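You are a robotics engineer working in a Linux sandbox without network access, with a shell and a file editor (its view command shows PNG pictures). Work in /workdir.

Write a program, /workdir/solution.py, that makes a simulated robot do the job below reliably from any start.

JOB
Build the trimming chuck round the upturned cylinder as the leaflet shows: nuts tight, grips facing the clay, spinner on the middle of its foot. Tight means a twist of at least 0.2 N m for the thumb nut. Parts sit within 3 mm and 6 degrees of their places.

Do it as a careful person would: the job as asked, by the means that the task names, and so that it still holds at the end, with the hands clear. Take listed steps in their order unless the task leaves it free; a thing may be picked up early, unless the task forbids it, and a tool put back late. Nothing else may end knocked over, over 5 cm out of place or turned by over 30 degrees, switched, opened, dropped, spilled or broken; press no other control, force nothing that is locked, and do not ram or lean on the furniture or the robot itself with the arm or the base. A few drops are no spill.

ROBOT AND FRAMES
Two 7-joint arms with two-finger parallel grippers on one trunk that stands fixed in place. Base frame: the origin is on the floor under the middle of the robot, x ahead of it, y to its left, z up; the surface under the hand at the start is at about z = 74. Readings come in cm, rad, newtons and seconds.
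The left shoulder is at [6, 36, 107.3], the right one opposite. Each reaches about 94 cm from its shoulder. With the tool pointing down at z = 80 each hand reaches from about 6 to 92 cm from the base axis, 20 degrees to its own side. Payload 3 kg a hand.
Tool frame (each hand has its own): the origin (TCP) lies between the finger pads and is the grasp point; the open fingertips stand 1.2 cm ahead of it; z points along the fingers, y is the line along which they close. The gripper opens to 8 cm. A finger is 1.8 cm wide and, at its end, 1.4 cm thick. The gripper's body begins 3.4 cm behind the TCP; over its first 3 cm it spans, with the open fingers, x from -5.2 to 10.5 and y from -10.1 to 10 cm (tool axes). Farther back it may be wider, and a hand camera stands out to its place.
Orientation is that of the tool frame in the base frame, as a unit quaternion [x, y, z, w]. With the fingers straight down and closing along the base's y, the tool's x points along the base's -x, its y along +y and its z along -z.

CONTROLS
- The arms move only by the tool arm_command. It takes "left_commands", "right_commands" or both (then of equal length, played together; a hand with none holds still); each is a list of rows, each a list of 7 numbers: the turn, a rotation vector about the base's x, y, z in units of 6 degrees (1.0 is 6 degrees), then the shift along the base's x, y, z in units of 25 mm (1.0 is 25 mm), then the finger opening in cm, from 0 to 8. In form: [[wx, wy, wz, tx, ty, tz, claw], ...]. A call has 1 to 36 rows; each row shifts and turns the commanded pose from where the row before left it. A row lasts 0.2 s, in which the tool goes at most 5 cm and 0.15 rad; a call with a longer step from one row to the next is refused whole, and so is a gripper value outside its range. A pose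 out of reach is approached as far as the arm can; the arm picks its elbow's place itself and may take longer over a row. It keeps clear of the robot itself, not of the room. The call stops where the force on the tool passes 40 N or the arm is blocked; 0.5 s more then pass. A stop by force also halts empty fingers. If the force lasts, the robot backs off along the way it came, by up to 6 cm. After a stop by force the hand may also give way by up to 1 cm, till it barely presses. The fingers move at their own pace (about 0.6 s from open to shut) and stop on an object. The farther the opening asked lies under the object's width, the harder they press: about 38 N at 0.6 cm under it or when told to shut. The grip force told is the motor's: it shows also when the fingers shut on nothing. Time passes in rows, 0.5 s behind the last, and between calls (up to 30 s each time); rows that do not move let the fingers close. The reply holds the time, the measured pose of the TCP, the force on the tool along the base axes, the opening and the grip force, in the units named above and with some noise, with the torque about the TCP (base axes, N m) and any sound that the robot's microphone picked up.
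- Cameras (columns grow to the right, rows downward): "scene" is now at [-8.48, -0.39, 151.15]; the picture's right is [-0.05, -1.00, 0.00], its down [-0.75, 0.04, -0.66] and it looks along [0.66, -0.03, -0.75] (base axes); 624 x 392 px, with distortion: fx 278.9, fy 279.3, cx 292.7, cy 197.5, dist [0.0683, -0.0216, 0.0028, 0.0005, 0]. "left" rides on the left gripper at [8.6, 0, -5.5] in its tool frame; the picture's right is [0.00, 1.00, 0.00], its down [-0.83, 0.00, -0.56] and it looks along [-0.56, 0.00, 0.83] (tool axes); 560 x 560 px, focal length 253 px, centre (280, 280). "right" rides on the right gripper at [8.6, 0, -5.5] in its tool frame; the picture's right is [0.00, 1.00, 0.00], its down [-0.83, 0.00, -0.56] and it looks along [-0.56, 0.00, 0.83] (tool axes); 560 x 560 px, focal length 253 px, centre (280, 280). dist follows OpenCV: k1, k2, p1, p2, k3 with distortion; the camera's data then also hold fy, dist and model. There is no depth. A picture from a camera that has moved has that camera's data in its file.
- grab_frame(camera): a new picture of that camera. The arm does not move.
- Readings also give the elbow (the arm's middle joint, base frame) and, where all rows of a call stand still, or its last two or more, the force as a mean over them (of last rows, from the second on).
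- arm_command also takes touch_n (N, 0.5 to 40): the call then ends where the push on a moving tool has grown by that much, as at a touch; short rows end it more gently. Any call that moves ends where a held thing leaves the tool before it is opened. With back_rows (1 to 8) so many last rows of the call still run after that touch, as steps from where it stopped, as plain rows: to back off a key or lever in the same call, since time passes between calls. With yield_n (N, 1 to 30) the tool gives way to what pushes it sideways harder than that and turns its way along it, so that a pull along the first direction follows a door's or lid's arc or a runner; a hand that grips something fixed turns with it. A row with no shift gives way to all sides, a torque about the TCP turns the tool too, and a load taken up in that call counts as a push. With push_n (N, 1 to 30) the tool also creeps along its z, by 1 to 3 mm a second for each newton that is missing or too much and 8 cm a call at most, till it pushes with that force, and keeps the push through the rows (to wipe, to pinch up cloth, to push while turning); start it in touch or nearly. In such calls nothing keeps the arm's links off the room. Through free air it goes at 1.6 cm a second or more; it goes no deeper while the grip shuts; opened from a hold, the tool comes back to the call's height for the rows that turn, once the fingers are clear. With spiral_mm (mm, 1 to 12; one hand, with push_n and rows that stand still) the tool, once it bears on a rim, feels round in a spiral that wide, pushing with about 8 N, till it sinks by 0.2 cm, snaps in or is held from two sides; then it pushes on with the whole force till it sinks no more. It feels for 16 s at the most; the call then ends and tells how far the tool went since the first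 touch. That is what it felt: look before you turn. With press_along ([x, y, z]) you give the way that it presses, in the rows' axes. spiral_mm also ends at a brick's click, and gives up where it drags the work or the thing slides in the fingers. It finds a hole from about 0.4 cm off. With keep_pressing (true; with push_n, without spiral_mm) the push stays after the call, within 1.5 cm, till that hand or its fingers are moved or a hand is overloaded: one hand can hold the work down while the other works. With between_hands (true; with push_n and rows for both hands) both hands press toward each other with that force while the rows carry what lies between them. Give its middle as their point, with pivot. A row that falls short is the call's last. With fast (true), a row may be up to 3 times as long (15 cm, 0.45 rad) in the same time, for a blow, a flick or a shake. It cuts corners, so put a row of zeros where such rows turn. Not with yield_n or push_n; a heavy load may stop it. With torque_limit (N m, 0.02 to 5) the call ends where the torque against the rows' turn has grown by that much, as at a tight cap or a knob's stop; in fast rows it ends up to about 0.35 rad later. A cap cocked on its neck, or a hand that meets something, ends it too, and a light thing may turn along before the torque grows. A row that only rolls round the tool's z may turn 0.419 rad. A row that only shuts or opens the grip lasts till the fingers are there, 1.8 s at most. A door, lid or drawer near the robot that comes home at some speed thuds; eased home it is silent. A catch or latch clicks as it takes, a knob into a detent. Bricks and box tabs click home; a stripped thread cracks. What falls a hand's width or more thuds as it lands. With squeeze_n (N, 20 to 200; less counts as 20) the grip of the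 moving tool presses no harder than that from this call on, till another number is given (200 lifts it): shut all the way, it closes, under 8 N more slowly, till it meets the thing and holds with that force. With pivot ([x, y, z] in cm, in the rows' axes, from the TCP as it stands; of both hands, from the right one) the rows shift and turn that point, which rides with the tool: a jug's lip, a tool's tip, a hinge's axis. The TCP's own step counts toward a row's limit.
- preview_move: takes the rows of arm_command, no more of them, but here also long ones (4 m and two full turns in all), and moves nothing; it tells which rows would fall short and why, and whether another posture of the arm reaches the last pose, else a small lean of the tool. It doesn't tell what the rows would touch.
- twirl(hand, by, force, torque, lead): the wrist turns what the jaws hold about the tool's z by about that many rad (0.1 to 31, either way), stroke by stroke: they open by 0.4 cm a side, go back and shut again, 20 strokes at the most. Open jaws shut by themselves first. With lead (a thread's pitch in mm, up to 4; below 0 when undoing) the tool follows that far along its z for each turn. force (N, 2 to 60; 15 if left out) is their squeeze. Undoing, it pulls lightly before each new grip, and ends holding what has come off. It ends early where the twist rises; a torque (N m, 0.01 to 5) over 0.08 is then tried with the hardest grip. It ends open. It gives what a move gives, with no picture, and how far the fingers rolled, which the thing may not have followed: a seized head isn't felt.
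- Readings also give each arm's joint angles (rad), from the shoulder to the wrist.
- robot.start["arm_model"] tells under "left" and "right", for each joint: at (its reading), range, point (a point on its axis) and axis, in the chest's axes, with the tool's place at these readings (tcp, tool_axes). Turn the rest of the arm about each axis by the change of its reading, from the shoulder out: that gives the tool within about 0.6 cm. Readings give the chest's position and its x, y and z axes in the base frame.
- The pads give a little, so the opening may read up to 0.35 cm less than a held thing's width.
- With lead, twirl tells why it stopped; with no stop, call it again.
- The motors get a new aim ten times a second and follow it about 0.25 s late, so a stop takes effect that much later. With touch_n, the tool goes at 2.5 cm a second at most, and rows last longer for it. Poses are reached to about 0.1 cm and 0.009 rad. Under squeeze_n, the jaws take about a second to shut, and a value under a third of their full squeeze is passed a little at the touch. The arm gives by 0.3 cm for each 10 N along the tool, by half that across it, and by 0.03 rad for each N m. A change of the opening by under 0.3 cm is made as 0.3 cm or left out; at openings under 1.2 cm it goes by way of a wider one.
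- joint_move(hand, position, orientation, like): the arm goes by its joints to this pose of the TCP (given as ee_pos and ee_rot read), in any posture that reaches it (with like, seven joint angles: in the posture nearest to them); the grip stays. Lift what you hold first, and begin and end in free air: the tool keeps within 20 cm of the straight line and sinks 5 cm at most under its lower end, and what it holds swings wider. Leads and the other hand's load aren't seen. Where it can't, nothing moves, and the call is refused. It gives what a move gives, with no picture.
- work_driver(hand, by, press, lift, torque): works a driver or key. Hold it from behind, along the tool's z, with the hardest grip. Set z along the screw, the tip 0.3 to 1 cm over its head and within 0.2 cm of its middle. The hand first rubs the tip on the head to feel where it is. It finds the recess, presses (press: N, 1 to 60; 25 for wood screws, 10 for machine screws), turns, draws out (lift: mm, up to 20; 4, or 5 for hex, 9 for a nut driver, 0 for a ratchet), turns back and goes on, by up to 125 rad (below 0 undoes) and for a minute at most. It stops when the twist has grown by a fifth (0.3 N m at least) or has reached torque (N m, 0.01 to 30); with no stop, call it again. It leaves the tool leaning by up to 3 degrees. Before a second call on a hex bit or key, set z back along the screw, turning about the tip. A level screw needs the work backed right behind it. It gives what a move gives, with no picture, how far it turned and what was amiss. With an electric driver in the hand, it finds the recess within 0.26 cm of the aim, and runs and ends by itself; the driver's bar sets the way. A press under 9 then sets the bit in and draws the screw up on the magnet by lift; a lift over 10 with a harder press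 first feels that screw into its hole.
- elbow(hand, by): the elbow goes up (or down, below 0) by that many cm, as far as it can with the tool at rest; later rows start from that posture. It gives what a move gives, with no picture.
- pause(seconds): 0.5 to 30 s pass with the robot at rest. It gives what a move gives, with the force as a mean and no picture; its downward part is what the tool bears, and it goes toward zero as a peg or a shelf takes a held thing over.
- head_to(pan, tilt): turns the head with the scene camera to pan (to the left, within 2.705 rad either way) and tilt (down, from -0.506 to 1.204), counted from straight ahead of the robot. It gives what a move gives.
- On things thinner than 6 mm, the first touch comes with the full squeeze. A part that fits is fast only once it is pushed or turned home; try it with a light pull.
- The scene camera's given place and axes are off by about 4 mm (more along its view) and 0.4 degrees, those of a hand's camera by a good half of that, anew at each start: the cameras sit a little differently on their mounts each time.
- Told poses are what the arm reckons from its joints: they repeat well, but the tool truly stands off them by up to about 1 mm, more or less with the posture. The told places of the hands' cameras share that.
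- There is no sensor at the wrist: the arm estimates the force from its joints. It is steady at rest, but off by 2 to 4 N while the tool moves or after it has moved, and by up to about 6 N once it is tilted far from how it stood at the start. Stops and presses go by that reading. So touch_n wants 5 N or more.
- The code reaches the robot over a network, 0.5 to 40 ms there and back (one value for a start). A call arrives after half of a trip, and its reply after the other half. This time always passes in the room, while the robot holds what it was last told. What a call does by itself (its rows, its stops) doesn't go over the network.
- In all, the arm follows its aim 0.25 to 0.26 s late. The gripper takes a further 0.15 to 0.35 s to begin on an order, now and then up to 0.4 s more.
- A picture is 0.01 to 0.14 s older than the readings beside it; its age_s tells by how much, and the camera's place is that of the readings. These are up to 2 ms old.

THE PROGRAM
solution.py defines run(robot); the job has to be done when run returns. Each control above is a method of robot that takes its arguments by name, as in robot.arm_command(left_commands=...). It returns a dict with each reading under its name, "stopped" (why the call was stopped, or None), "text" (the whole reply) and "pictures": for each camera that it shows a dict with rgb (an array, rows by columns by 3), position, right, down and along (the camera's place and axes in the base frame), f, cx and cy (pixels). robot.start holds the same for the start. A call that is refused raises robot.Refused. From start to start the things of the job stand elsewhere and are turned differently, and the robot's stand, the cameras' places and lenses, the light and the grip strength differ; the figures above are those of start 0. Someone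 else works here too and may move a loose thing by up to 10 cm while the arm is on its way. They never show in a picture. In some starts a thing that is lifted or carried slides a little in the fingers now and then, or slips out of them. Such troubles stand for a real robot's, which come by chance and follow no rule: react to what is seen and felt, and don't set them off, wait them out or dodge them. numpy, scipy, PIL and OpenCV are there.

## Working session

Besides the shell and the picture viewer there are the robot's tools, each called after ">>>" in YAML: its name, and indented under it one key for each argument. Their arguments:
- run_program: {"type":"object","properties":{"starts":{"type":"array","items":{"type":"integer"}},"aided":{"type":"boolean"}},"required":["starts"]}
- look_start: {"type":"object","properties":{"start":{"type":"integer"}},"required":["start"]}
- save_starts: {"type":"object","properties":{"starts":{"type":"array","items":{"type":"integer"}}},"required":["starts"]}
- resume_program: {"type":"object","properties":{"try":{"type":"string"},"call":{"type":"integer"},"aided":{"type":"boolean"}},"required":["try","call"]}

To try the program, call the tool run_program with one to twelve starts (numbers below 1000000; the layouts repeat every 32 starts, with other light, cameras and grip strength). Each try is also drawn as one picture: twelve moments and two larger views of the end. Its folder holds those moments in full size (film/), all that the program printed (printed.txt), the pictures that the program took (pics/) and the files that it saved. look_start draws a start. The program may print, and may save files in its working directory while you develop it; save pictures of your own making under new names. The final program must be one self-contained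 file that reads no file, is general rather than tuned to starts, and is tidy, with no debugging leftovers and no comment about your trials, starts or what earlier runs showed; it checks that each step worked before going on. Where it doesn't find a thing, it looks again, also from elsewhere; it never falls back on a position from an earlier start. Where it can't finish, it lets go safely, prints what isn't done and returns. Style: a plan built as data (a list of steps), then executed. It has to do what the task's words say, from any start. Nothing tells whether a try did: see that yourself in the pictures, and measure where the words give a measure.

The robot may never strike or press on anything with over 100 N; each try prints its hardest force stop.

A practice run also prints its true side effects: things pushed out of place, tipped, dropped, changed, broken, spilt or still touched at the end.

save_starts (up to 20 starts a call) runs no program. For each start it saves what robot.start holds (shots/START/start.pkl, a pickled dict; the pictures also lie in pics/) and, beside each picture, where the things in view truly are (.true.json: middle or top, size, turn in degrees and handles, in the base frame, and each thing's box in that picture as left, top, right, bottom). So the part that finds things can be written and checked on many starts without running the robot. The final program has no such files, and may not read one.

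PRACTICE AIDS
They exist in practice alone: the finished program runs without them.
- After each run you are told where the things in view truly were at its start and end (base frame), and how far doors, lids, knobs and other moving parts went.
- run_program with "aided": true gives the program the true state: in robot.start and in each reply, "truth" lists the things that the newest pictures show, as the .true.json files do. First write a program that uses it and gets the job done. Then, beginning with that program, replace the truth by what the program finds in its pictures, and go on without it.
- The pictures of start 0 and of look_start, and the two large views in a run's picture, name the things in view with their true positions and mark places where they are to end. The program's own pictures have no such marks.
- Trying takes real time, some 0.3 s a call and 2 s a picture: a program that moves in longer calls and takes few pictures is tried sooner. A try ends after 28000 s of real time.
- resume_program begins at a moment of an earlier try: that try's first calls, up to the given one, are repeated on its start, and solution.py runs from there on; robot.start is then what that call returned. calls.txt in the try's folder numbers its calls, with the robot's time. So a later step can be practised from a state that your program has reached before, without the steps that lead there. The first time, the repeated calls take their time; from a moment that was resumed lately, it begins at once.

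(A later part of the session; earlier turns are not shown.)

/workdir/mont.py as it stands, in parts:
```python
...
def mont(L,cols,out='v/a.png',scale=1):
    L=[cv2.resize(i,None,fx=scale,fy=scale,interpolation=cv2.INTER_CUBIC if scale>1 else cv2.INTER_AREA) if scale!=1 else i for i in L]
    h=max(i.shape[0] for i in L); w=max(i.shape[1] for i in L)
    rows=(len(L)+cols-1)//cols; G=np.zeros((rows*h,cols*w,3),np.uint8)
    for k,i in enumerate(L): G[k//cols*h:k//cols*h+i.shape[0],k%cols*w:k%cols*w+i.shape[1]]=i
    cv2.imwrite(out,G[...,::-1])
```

View /workdir/runs/012_start3/film.png

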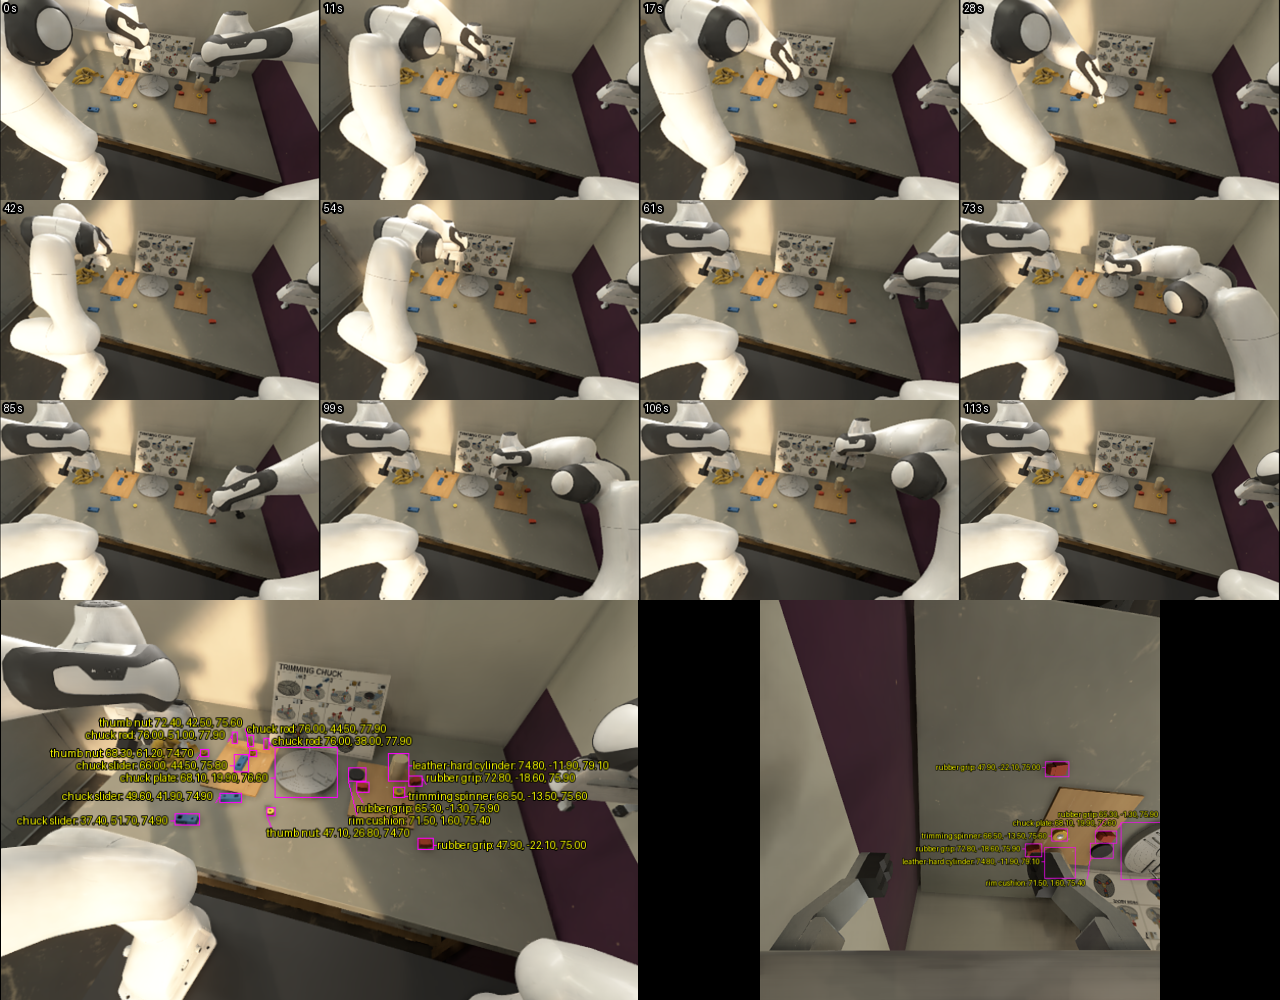

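```bash
cd /workdir && cat mont.py tab.py && python -c "
import pickle
from mont import *
ims=[pickle.load(open(f'shots/{i}/start.pkl','rb'))['pictures']['scene']['rgb'] for i in range(16)]
mont(ims[:8],2,'v/a.png'); mont(ims[8:],2,'v/b.png')
for i in range(16):
    d=pickle.load(open(f'shots/{i}/start.pkl','rb')); print(i,d['left_ee_pos'],d['right_ee_pos'],d['head pan, tilt'] if 'head pan, tilt' in d else '', d['left_ee_rot'],d['right_ee_rot'])
print(d.keys())
"
```

```text
import cv2,numpy as np
def mont(L,cols,out='v/a.png',scale=1):
    L=[cv2.resize(i,None,fx=scale,fy=scale,interpolation=cv2.INTER_CUBIC if scale>1 else cv2.INTER_AREA) if scale!=1 else i for i in L]
    h=max(i.shape[0] for i in L); w=max(i.shape[1] for i in L)
    rows=(len(L)+cols-1)//cols; G=np.zeros((rows*h,cols*w,3),np.uint8)
    for k,i in enumerate(L): G[k//cols*h:k//cols*h+i.shape[0],k%cols*w:k%cols*w+i.shape[1]]=i
    cv2.imwrite(out,G[...,::-1])
import json,glob,sys,collections
D=collections.defaultdict(list)
for s in range(int(sys.argv[1]),int(sys.argv[2])):
    seen={}
    for c in ['scene','left','right']:
        for t in json.load(open(f'shots/{s}/pics/000_{c}.true.json'))['things']:
            seen[(t['name'],tuple(t['centre']))]=t
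    for t in seen.values():
        D[t['name']].append((s,t['centre'],t['size'],t['yaw'],t['tilt'],t['foot_top_z'],{k:v for k,v in t.items() if k not in('name','centre','size','yaw','tilt','foot_top_z','box')}))
for n,L in D.items():
    print(n)
    for l in L: print('  ',*l)
0 [58.88, 13.96, 101.62] [54.79, -36.11, 98.42] [-0.049, 0.845] [0.0, 1.0, 0.0, 0.001] [0.0, 1.0, 0.0, 0.0]
1 [67.88, 16.61, 101.38] [55.69, -37.42, 99.96] [-0.079, 0.817] [-0.001, 1.0, 0.0, 0.0] [0.0, 1.0, 0.0, 0.0]
2 [57.98, 24.48, 104.53] [55.87, -23.99, 100.51] [0.124, 0.845] [0.0, 1.0, 0.0, 0.0] [-0.001, 1.0, 0.0, 0.0]
3 [58.24, 29.65, 100.97] [52.33, -11.4, 103.37] [0.262, 0.869] [-0.001, 1.0, 0.0, 0.0] [0.0, 1.0, -0.001, 0.0]
4 [58.54, 23.37, 106.43] [60.13, -23.25, 101.37] [0.182, 0.855] [0.0, 1.0, 0.0, 0.0] [-0.001, 1.0, 0.0, -0.001]
5 [55.22, 9.71, 102.34] [46.71, -28.98, 107.07] [0.086, 0.805] [-0.001, 1.0, 0.0, 0.0] [-0.003, 1.0, -0.002, 0.001]
6 [58.65, 17.35, 99.18] [49.66, -27.54, 104.56] [0.122, 0.864] [0.0, 1.0, 0.0, 0.0] [-0.001, 1.0, 0.0, 0.0]
7 [61.29, 25.59, 106.62] [49.47, -29.23, 106.38] [-0.002, 0.798] [0.0, 1.0, 0.0, 0.0] [-0.001, 1.0, 0.0, -0.001]
8 [44.23, 53.32, 104.94] [39.72, -38.19, 99.3] [-0.002, 0.806] [0.0, 1.0, 0.0, 0.0] [0.001, 1.0, 0.0, -0.002]
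9 [46.76, 24.22, 100.92] [53.05, -15.75, 106.35] [0.227, 0.815] [0.0, 1.0, 0.0, 0.001] [-0.001, 1.0, 0.0, 0.001]
10 [48.21, 5.6, 103.5] [52.55, -40.58, 98.69] [-0.082, 0.834] [0.0, 1.0, 0.0, 0.0] [-0.001, 1.0, 0.0, 0.0]
11 [61.89, 32.57, 102.33] [60.5, -10.72, 108.1] [0.204, 0.798] [-0.001, 1.0, 0.0, 0.0] [-0.001, 1.0, 0.0, 0.001]
12 [55.78, 25.96, 98.92] [67.65, -16.8, 103.57] [0.066, 0.808] [0.0, 1.0, 0.0, 0.0] [0.0, 1.0, 0.0, 0.0]
13 [58.6, 24.65, 108.6] [52.74, -22.61, 108.07] [0.155, 0.86] [0.0, 1.0, 0.0, 0.0] [0.0, 1.0, 0.0, 0.0]
14 [52.16, 20.99, 106.51] [65.41, -23.07, 99.43] [0.068, 0.782] [0.001, 1.0, 0.0, -0.001] [-0.001, 1.0, 0.0, 0.0]
15 [66.04, 12.6, 105.1] [55.02, -27.8, 106.37] [0.157, 0.864] [0.0, 1.0, 0.0, 0.0] [0.0, 1.0, 0.0, 0.0]
dict_keys(['stopped', 'text', 't', 'left_ee_pos', 'left_ee_rot', 'left_wrist_force', 'left_ft_torque', 'left_gripper_width', 'left_finger_force', 'left_joint angles', 'left_elbow', 'right_ee_pos', 'right_ee_rot', 'right_wrist_force', 'right_ft_torque', 'right_gripper_width', 'right_finger_force', 'right_joint angles', 'right_elbow', 'chest position', 'chest axes', 'head pan, tilt', 'pictures', 'arm_model'])
```

View /workdir/v/a.png

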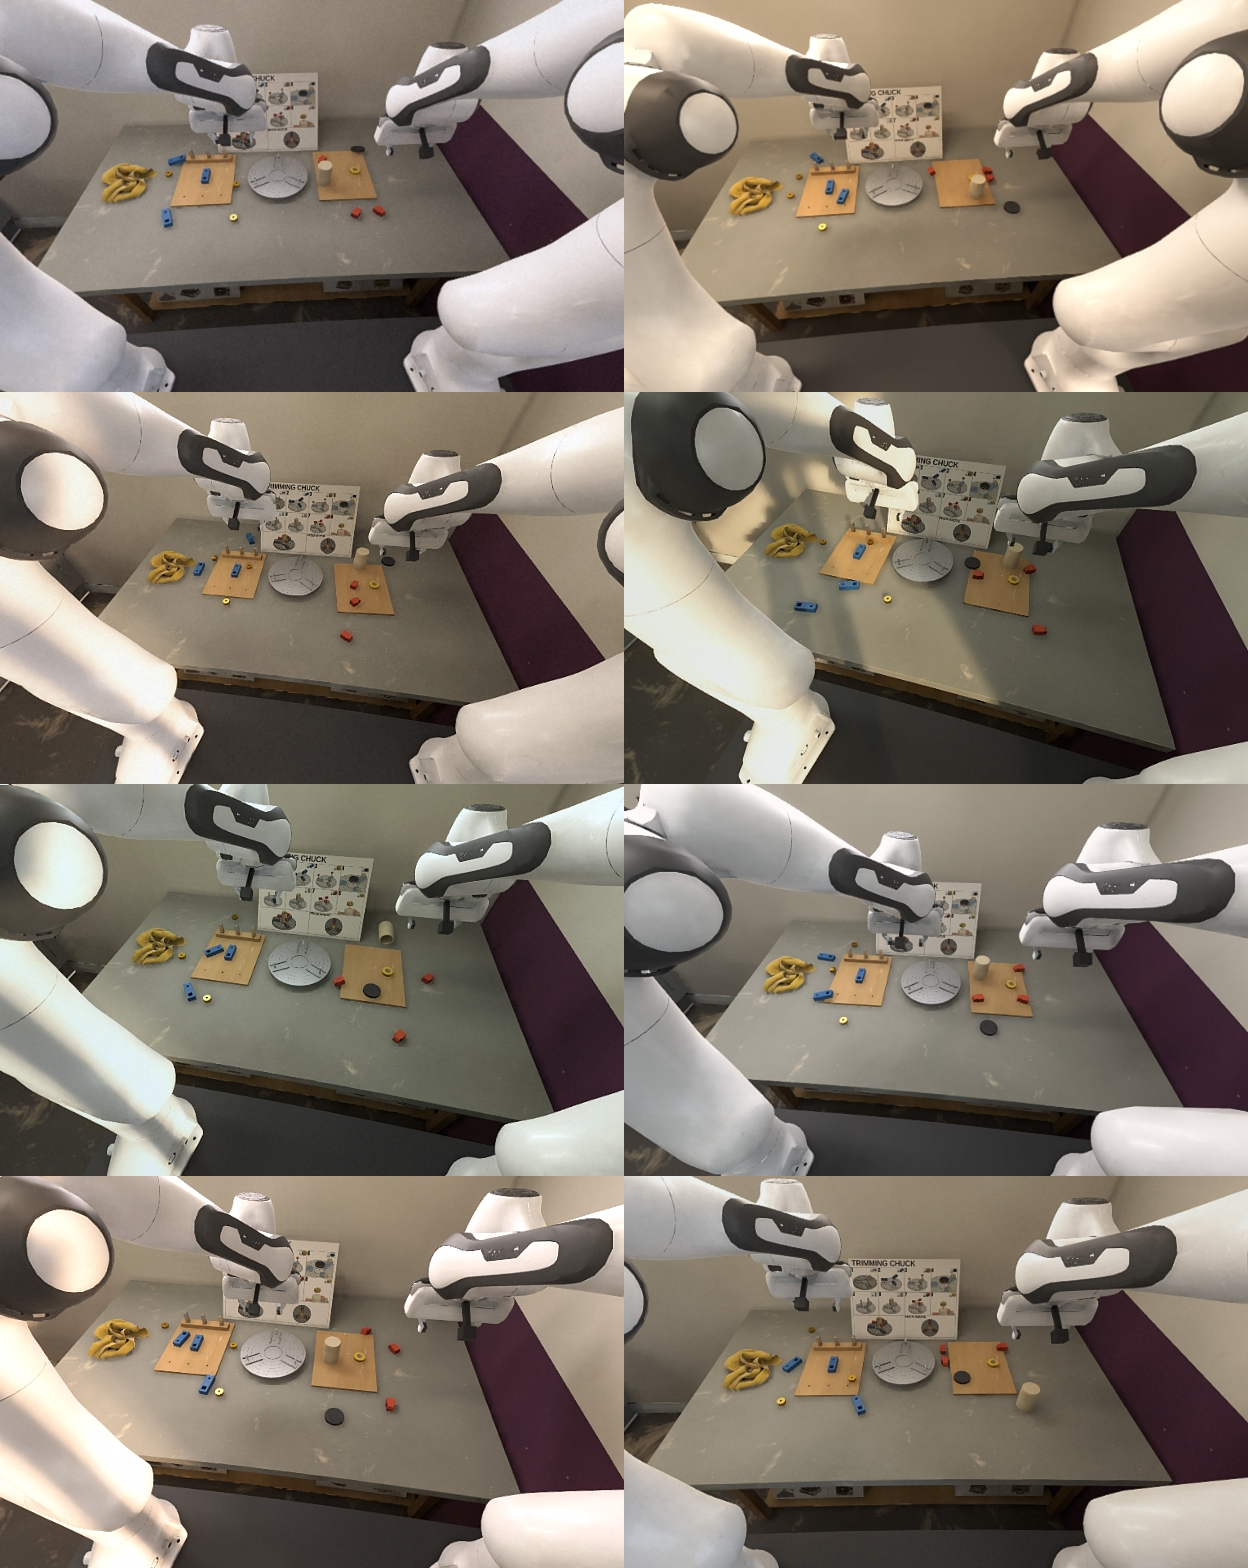

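View /workdir/v/b.png

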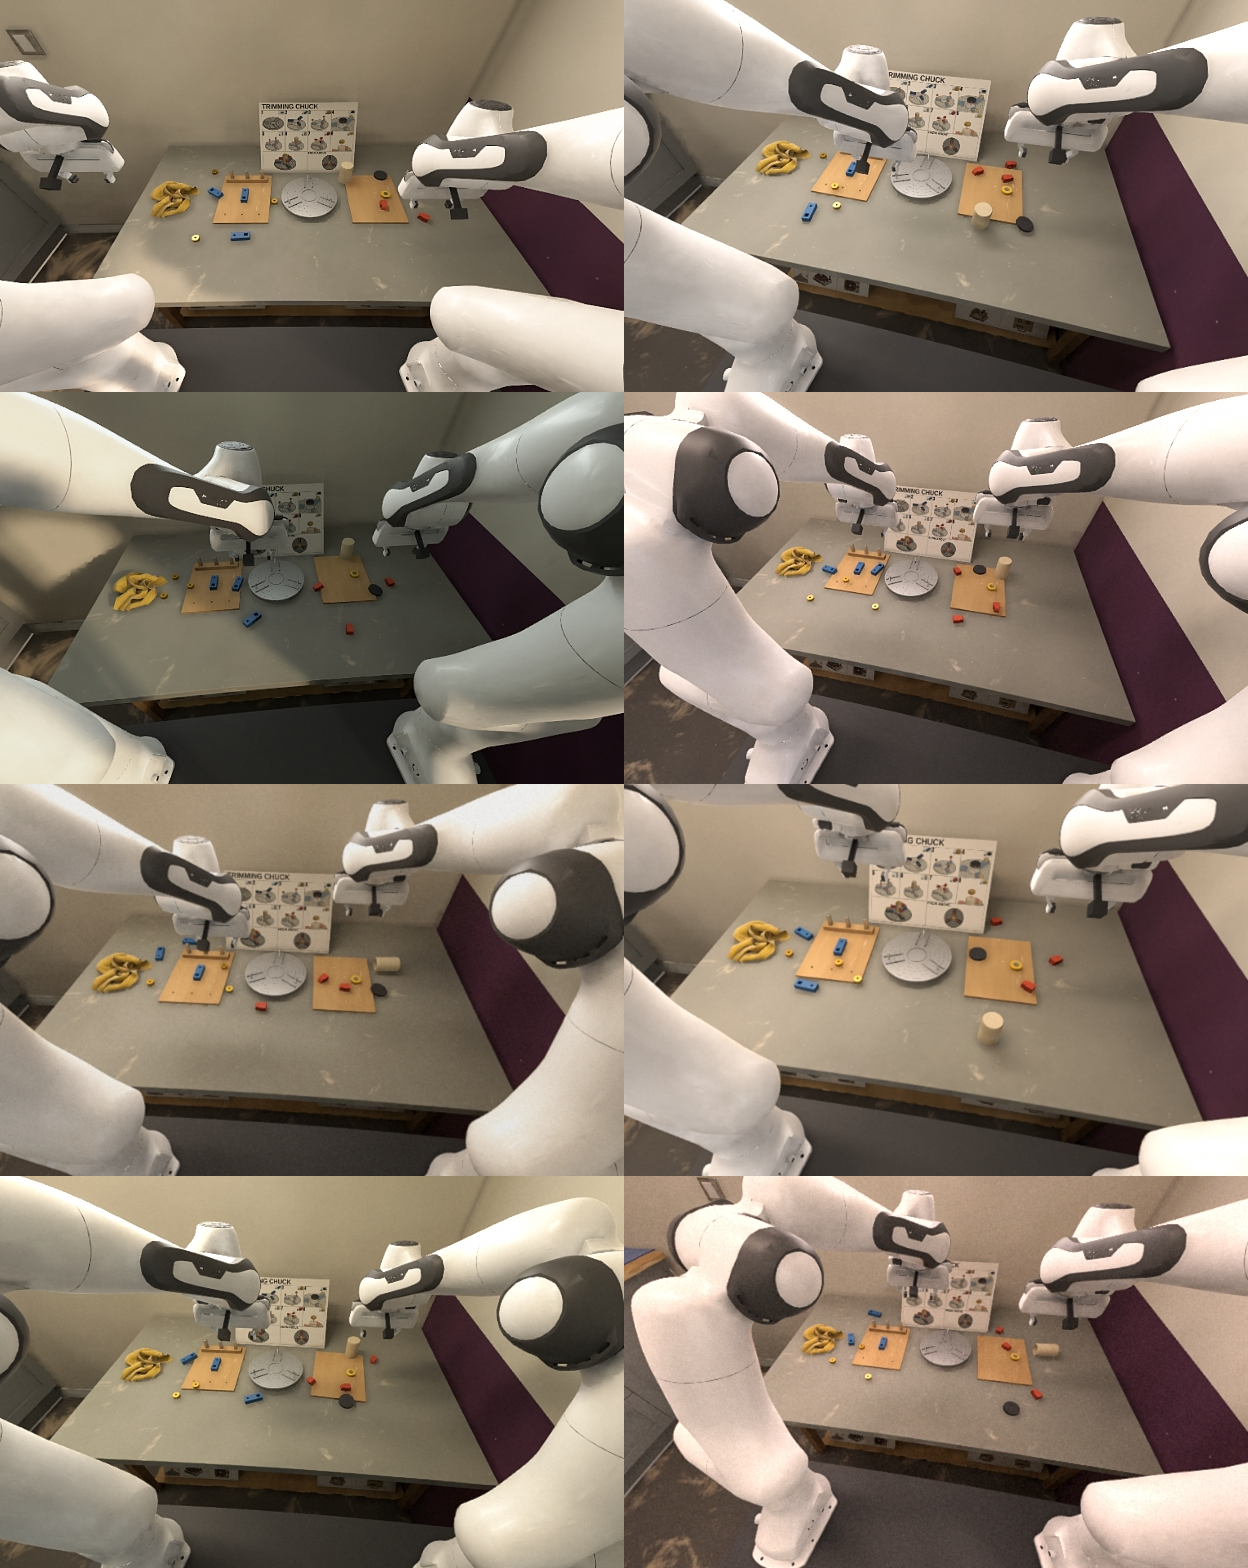

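```bash
cd /workdir && python -c "
import pickle
from mont import *
L=pickle.load(open('runs/012_start3/log.pkl','rb'))
print([(l['tag'],l['cam']) for l in L])
mont([l['pic']['rgb'] for l in L if l['tag'] in('survey','plate')],4,'v/a.png',0.8)
print(L[0]['pic'].keys()); print(L[0]['truth'][:3])
d=pickle.load(open('shots/3/start.pkl','rb')); print(d['arm_model']); print({k:v for k,v in d['pictures']['scene'].items() if k!='rgb'})
"; sed -n '/^def run/,$p' solution.py
```

```text
[('survey', 'left'), ('survey', 'left'), ('survey', 'left'), ('survey', 'left'), ('plate', 'left'), ('plate', 'left'), ('plate', 'left'), ('plate', 'left'), ('close chuck slider [37.4, 51.7, 74.9]', 'left'), ('close chuck slider [37.4, 51.7, 74.9]', 'left'), ('close thumb nut [47.1, 26.8, 74.7]', 'left'), ('close thumb nut [47.1, 26.8, 74.7]', 'left'), ('close chuck slider [49.6, 41.9, 74.9]', 'left'), ('close chuck slider [49.6, 41.9, 74.9]', 'left'), ('close chuck slider [66.0, 44.5, 75.8]', 'left'), ('close chuck slider [66.0, 44.5, 75.8]', 'left'), ('close thumb nut [68.3, 61.2, 74.7]', 'left'), ('close thumb nut [68.3, 61.2, 74.7]', 'left'), ('close thumb nut [72.4, 42.5, 75.6]', 'left'), ('close thumb nut [72.4, 42.5, 75.6]', 'left'), ('close chuck rod [76.0, 51.0, 77.9]', 'left'), ('close chuck rod [76.0, 44.5, 77.9]', 'left'), ('close chuck rod [76.0, 38.0, 77.9]', 'left'), ('survey', 'right'), ('survey', 'right'), ('survey', 'right'), ('survey', 'right'), ('plate', 'right'), ('plate', 'right'), ('plate', 'right'), ('plate', 'right'), ('close rubber grip [47.9, -22.1, 75.0]', 'right'), ('close rubber grip [47.9, -22.1, 75.0]', 'right'), ('close rubber grip [65.3, -1.3, 75.9]', 'right'), ('close rubber grip [65.3, -1.3, 75.9]', 'right'), ('close trimming spinner [66.5, -13.5, 75.6]', 'right'),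 ('close trimming spinner [66.5, -13.5, 75.6]', 'right'), ('close rim cushion [71.5, 1.6, 75.4]', 'right'), ('close rim cushion [71.5, 1.6, 75.4]', 'right'), ('close rubber grip [72.8, -18.6, 75.9]', 'right'), ('close rubber grip [72.8, -18.6, 75.9]', 'right'), ('close leather-hard cylinder [74.8, -11.9, 79.1]', 'right'), ('close leather-hard cylinder [74.8, -11.9, 79.1]', 'right')]
dict_keys(['position', 'right', 'down', 'along', 'f', 'cx', 'cy', 'age_s', 'rgb'])
[{'name': 'chuck plate', 'centre': [68.1, 19.9, 76.6], 'size': [23.0, 22.9, 5.2], 'yaw': -86.0, 'tilt': 0, 'foot_top_z': [74.0, 79.2]}, {'name': 'chuck slider', 'centre': [37.4, 51.7, 74.9], 'size': [6.8, 2.6, 1.8], 'yaw': -83.0, 'tilt': 0, 'foot_top_z': [74.0, 75.8]}, {'name': 'chuck rod', 'centre': [76.0, 51.0, 77.9], 'size': [1.2, 1.2, 6.0], 'yaw': -90.0, 'tilt': 0, 'foot_top_z': [74.9, 80.9]}]
{'left': {'at': [0.08762, 0.00855, 0.03421, 2.22599, -0.00035, 0.90705, 0.12252], 'range': [[-2.86234, 2.86234], [-1.72788, 1.72788], [-2.86234, 2.86234], [0.10472, 3.03687], [-2.86234, 2.86234], [-0.57596, 3.12414], [-3.64774, 2.07694]], 'point': [[6.0, 36.0, 0.0], [6.0, 36.0, 0.0], [6.27, 35.98, 31.6], [14.46, 34.97, 31.53], [49.53, 30.68, 14.37], [49.53, 30.68, 14.37], [58.26, 29.6, 3.67]], 'axis': [[0.0, 0.0, -1.0], [0.0875, 0.9962, 0.0], [-0.0085, 0.0008, -1.0], [0.1215, 0.9926, -0.0003], [-0.7819, 0.0959, 0.616], [0.1217, 0.9926, -0.0001], [0.0, 0.0001, 1.0]], 'slides': [False, False, False, False, False, False, False], 'tcp': [58.26, 29.6, -6.33], 'tool_axes': [[-1.0, -0.0006, 0.0], [-0.0006, 1.0, -0.0001], [0.0, -0.0001, -1.0]]}, 'right': {'at': [0.37751, -0.02827, 0.10996, 2.20348, 0.00227, 0.96674, 0.48642], 'range': [[-2.86234, 2.86234], [-1.72788, 1.72788], [-2.86234, 2.86234], [0.10472, 3.03687], [-2.86234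, 2.86234], [-0.57596, 3.12414], [-3.64774, 2.07694]], 'point': [[6.0, -36.0, 0.0], [6.0, -36.0, 0.0], [5.17, -36.33, 31.59], [12.45, -32.47, 31.82], [44.53, -15.51, 16.78], [44.53, -15.51, 16.78], [52.32, -11.42, 6.08]], 'axis': [[0.0, 0.0, 1.0], [-0.3686, 0.9296, 0.0], [-0.0263, -0.0104, 0.9996], [-0.4684, 0.8835, -0.0031], [0.7278, 0.3838, -0.5683], [-0.4672, 0.8841, -0.0013], [0.0003, -0.0013, -1.0]], 'slides': [False, False, False, False, False, False, False], 'tcp': [52.32, -11.43, -3.92], 'tool_axes': [[-1.0, 0.0003, -0.0003], [0.0003, 1.0, -0.0013], [0.0003, -0.0013, -1.0]]}}
{'position': array([ -8.86,   2.02, 150.94]), 'right': array([ 0.259 , -0.9659,  0.    ]), 'down': array([-0.7378, -0.1979, -0.6454]), 'along': array([ 0.6233,  0.1672, -0.7639]), 'f': 286.8, 'cx': 292.7, 'cy': 197.5, 'fy': 287.2, 'dist': array([ 0.0683, -0.0216,  0.0028,  0.0005,  0.    ]), 'model': 'radial', 'age_s': 0.017}
def run(robot):
    b=B(robot); T=list(robot.start['truth'])
    def view(h,t,yaw,d,tag,lean=0):
        hd=head(h,t)
        for l in range(lean,45,4):
            R=Rz(hd)@Ry(-l)@Rz(yaw)@DOWN; p=t-d*R[:,2]
            if stretch(h,p,R)<70: break
        b.go(h,p,R,step=4.5); b.look(h,tag)
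    b.go('right',[38,-48,106],Y(0),step=4.5)
    for h,views in (('left',[(46,22,102),(48,48,102),(72,45,100),(72,22,100)]),('right',[(46,-35,102),(46,-5,102),(70,-8,100),(72,-35,100)])):
        for p in views: b.go(h,p,Y(0),step=4.5); b.look(h,'survey')
        P=np.array([t['centre'] for t in T if 'plate' in t['name']][0])
        for yaw,d,lean in [(0,14,0),(-70,12,8),(0,14,20),(70,12,8)]: view(h,P,yaw,d,'plate',lean)
        for t in sorted(T,key=lambda t:t['centre'][0]):
            if ('plate' in t['name'] or 'board' in t['name'] or 'leaf' in t['name']): continue
            if (h=='left')!=any(k in t['name'] for k in('slider','nut','rod')): continue
            c=np.array(t['centre']); d=9 if 'cyl' not in t['name'] else 12
            if h=='right': d+=2
            for yaw in ((-30,30) if 'rod' not in t['name'] else (0,)): view(h,c,yaw,d,'close '+t['name']+' '+json.dumps(t['centre']))
        b.go(h,b.pose(h)[0]+8*Z,step=4.5)
        b.go(h,[38,48 if h=='left' else -48,106],Y(0),step=4.5)
    b.save()
```

View /workdir/v/a.png

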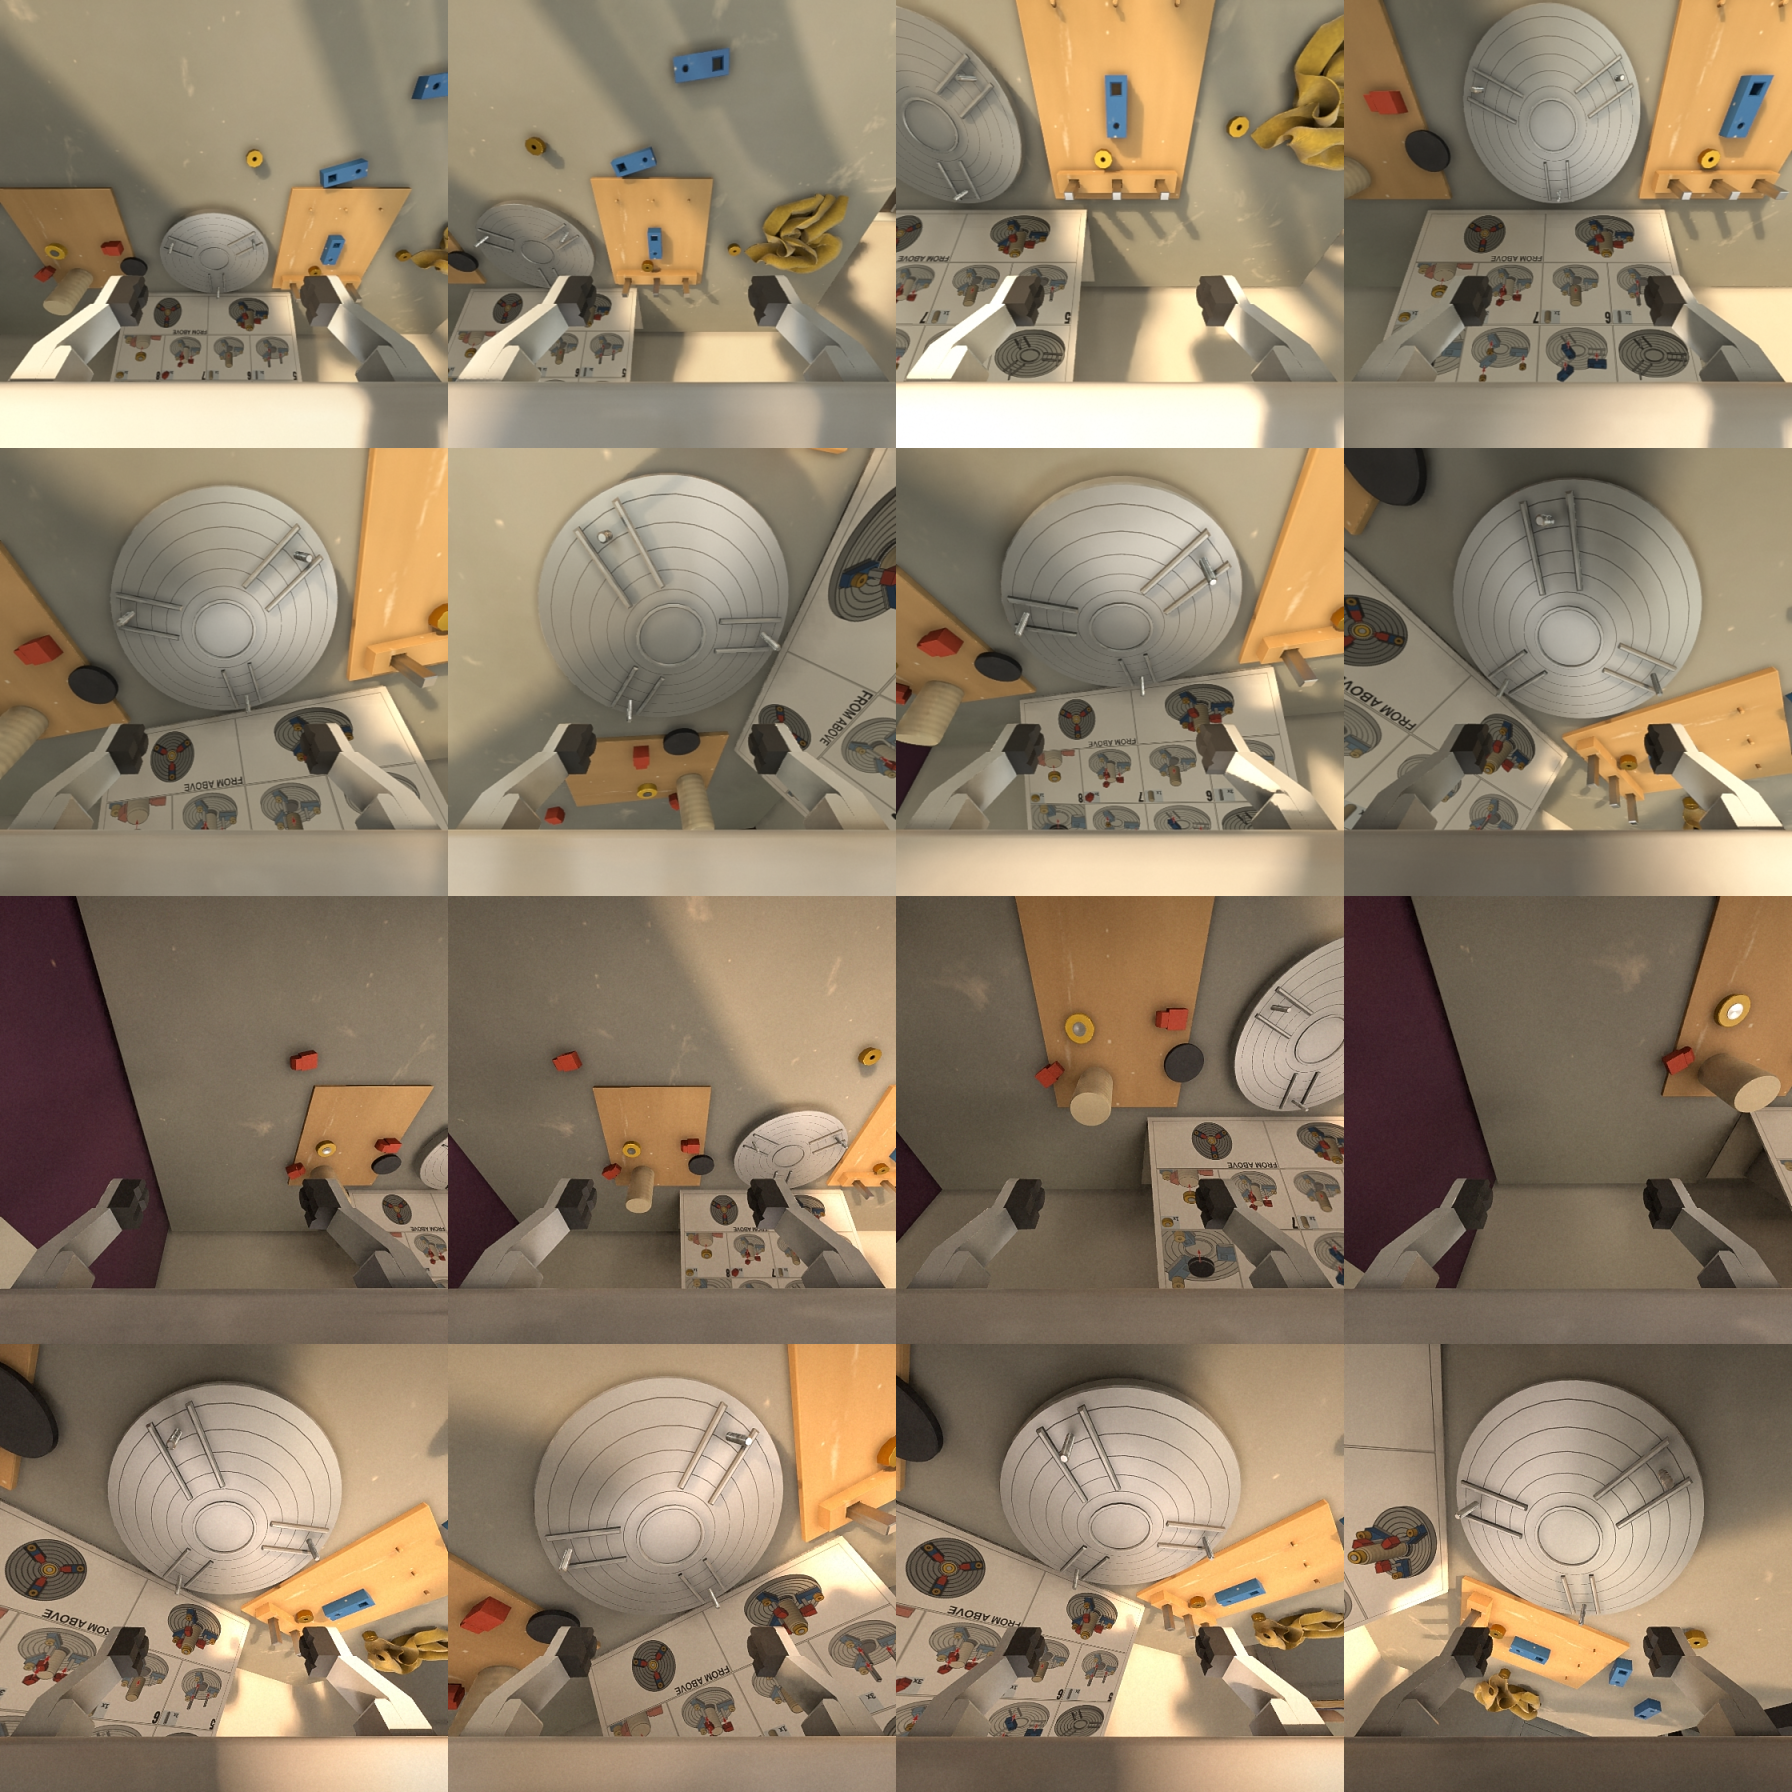

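```bash
cd /workdir && cat > c1.py <<'E'
import pickle,json,sys
from mont import *
out={}
for s in (0,1,3,4,5,7):
    L=pickle.load(open(f'runs/012_start{s}/log.pkl','rb')); seen=set()
    for l in L:
        if l['tag'].startswith('close') and l['tag'] not in seen:
            seen.add(l['tag']); k=[n for n in('slider','nut','rod','grip','spinner','cushion','cyl') if n in l['tag']][0]
            im=l['pic']['rgb']; r={'nut':45,'grip':50,'spinner':50,'rod':90,'slider':85,'cushion':70,'cyl':110}[k]
            p=l['pic'];c=np.array(json.loads(l['tag'][l['tag'].index('['):]))-p['position'];u=int(280+253*c@p['right']/(c@p['along']));v=int(280+253*c@p['down']/(c@p['along']))
            out.setdefault(k,[]).append(cv2.resize(im[v-r:v+r,u-r:u+r],(200,200),interpolation=cv2.INTER_CUBIC))
mont(out['nut']+out['grip']+out['slider'],9,'v/a.png'); mont(out['rod']+out['spinner']+out['cushion']+out['cyl'],9,'v/b.png')
E
python c1.py
```

```text
(no output)
```

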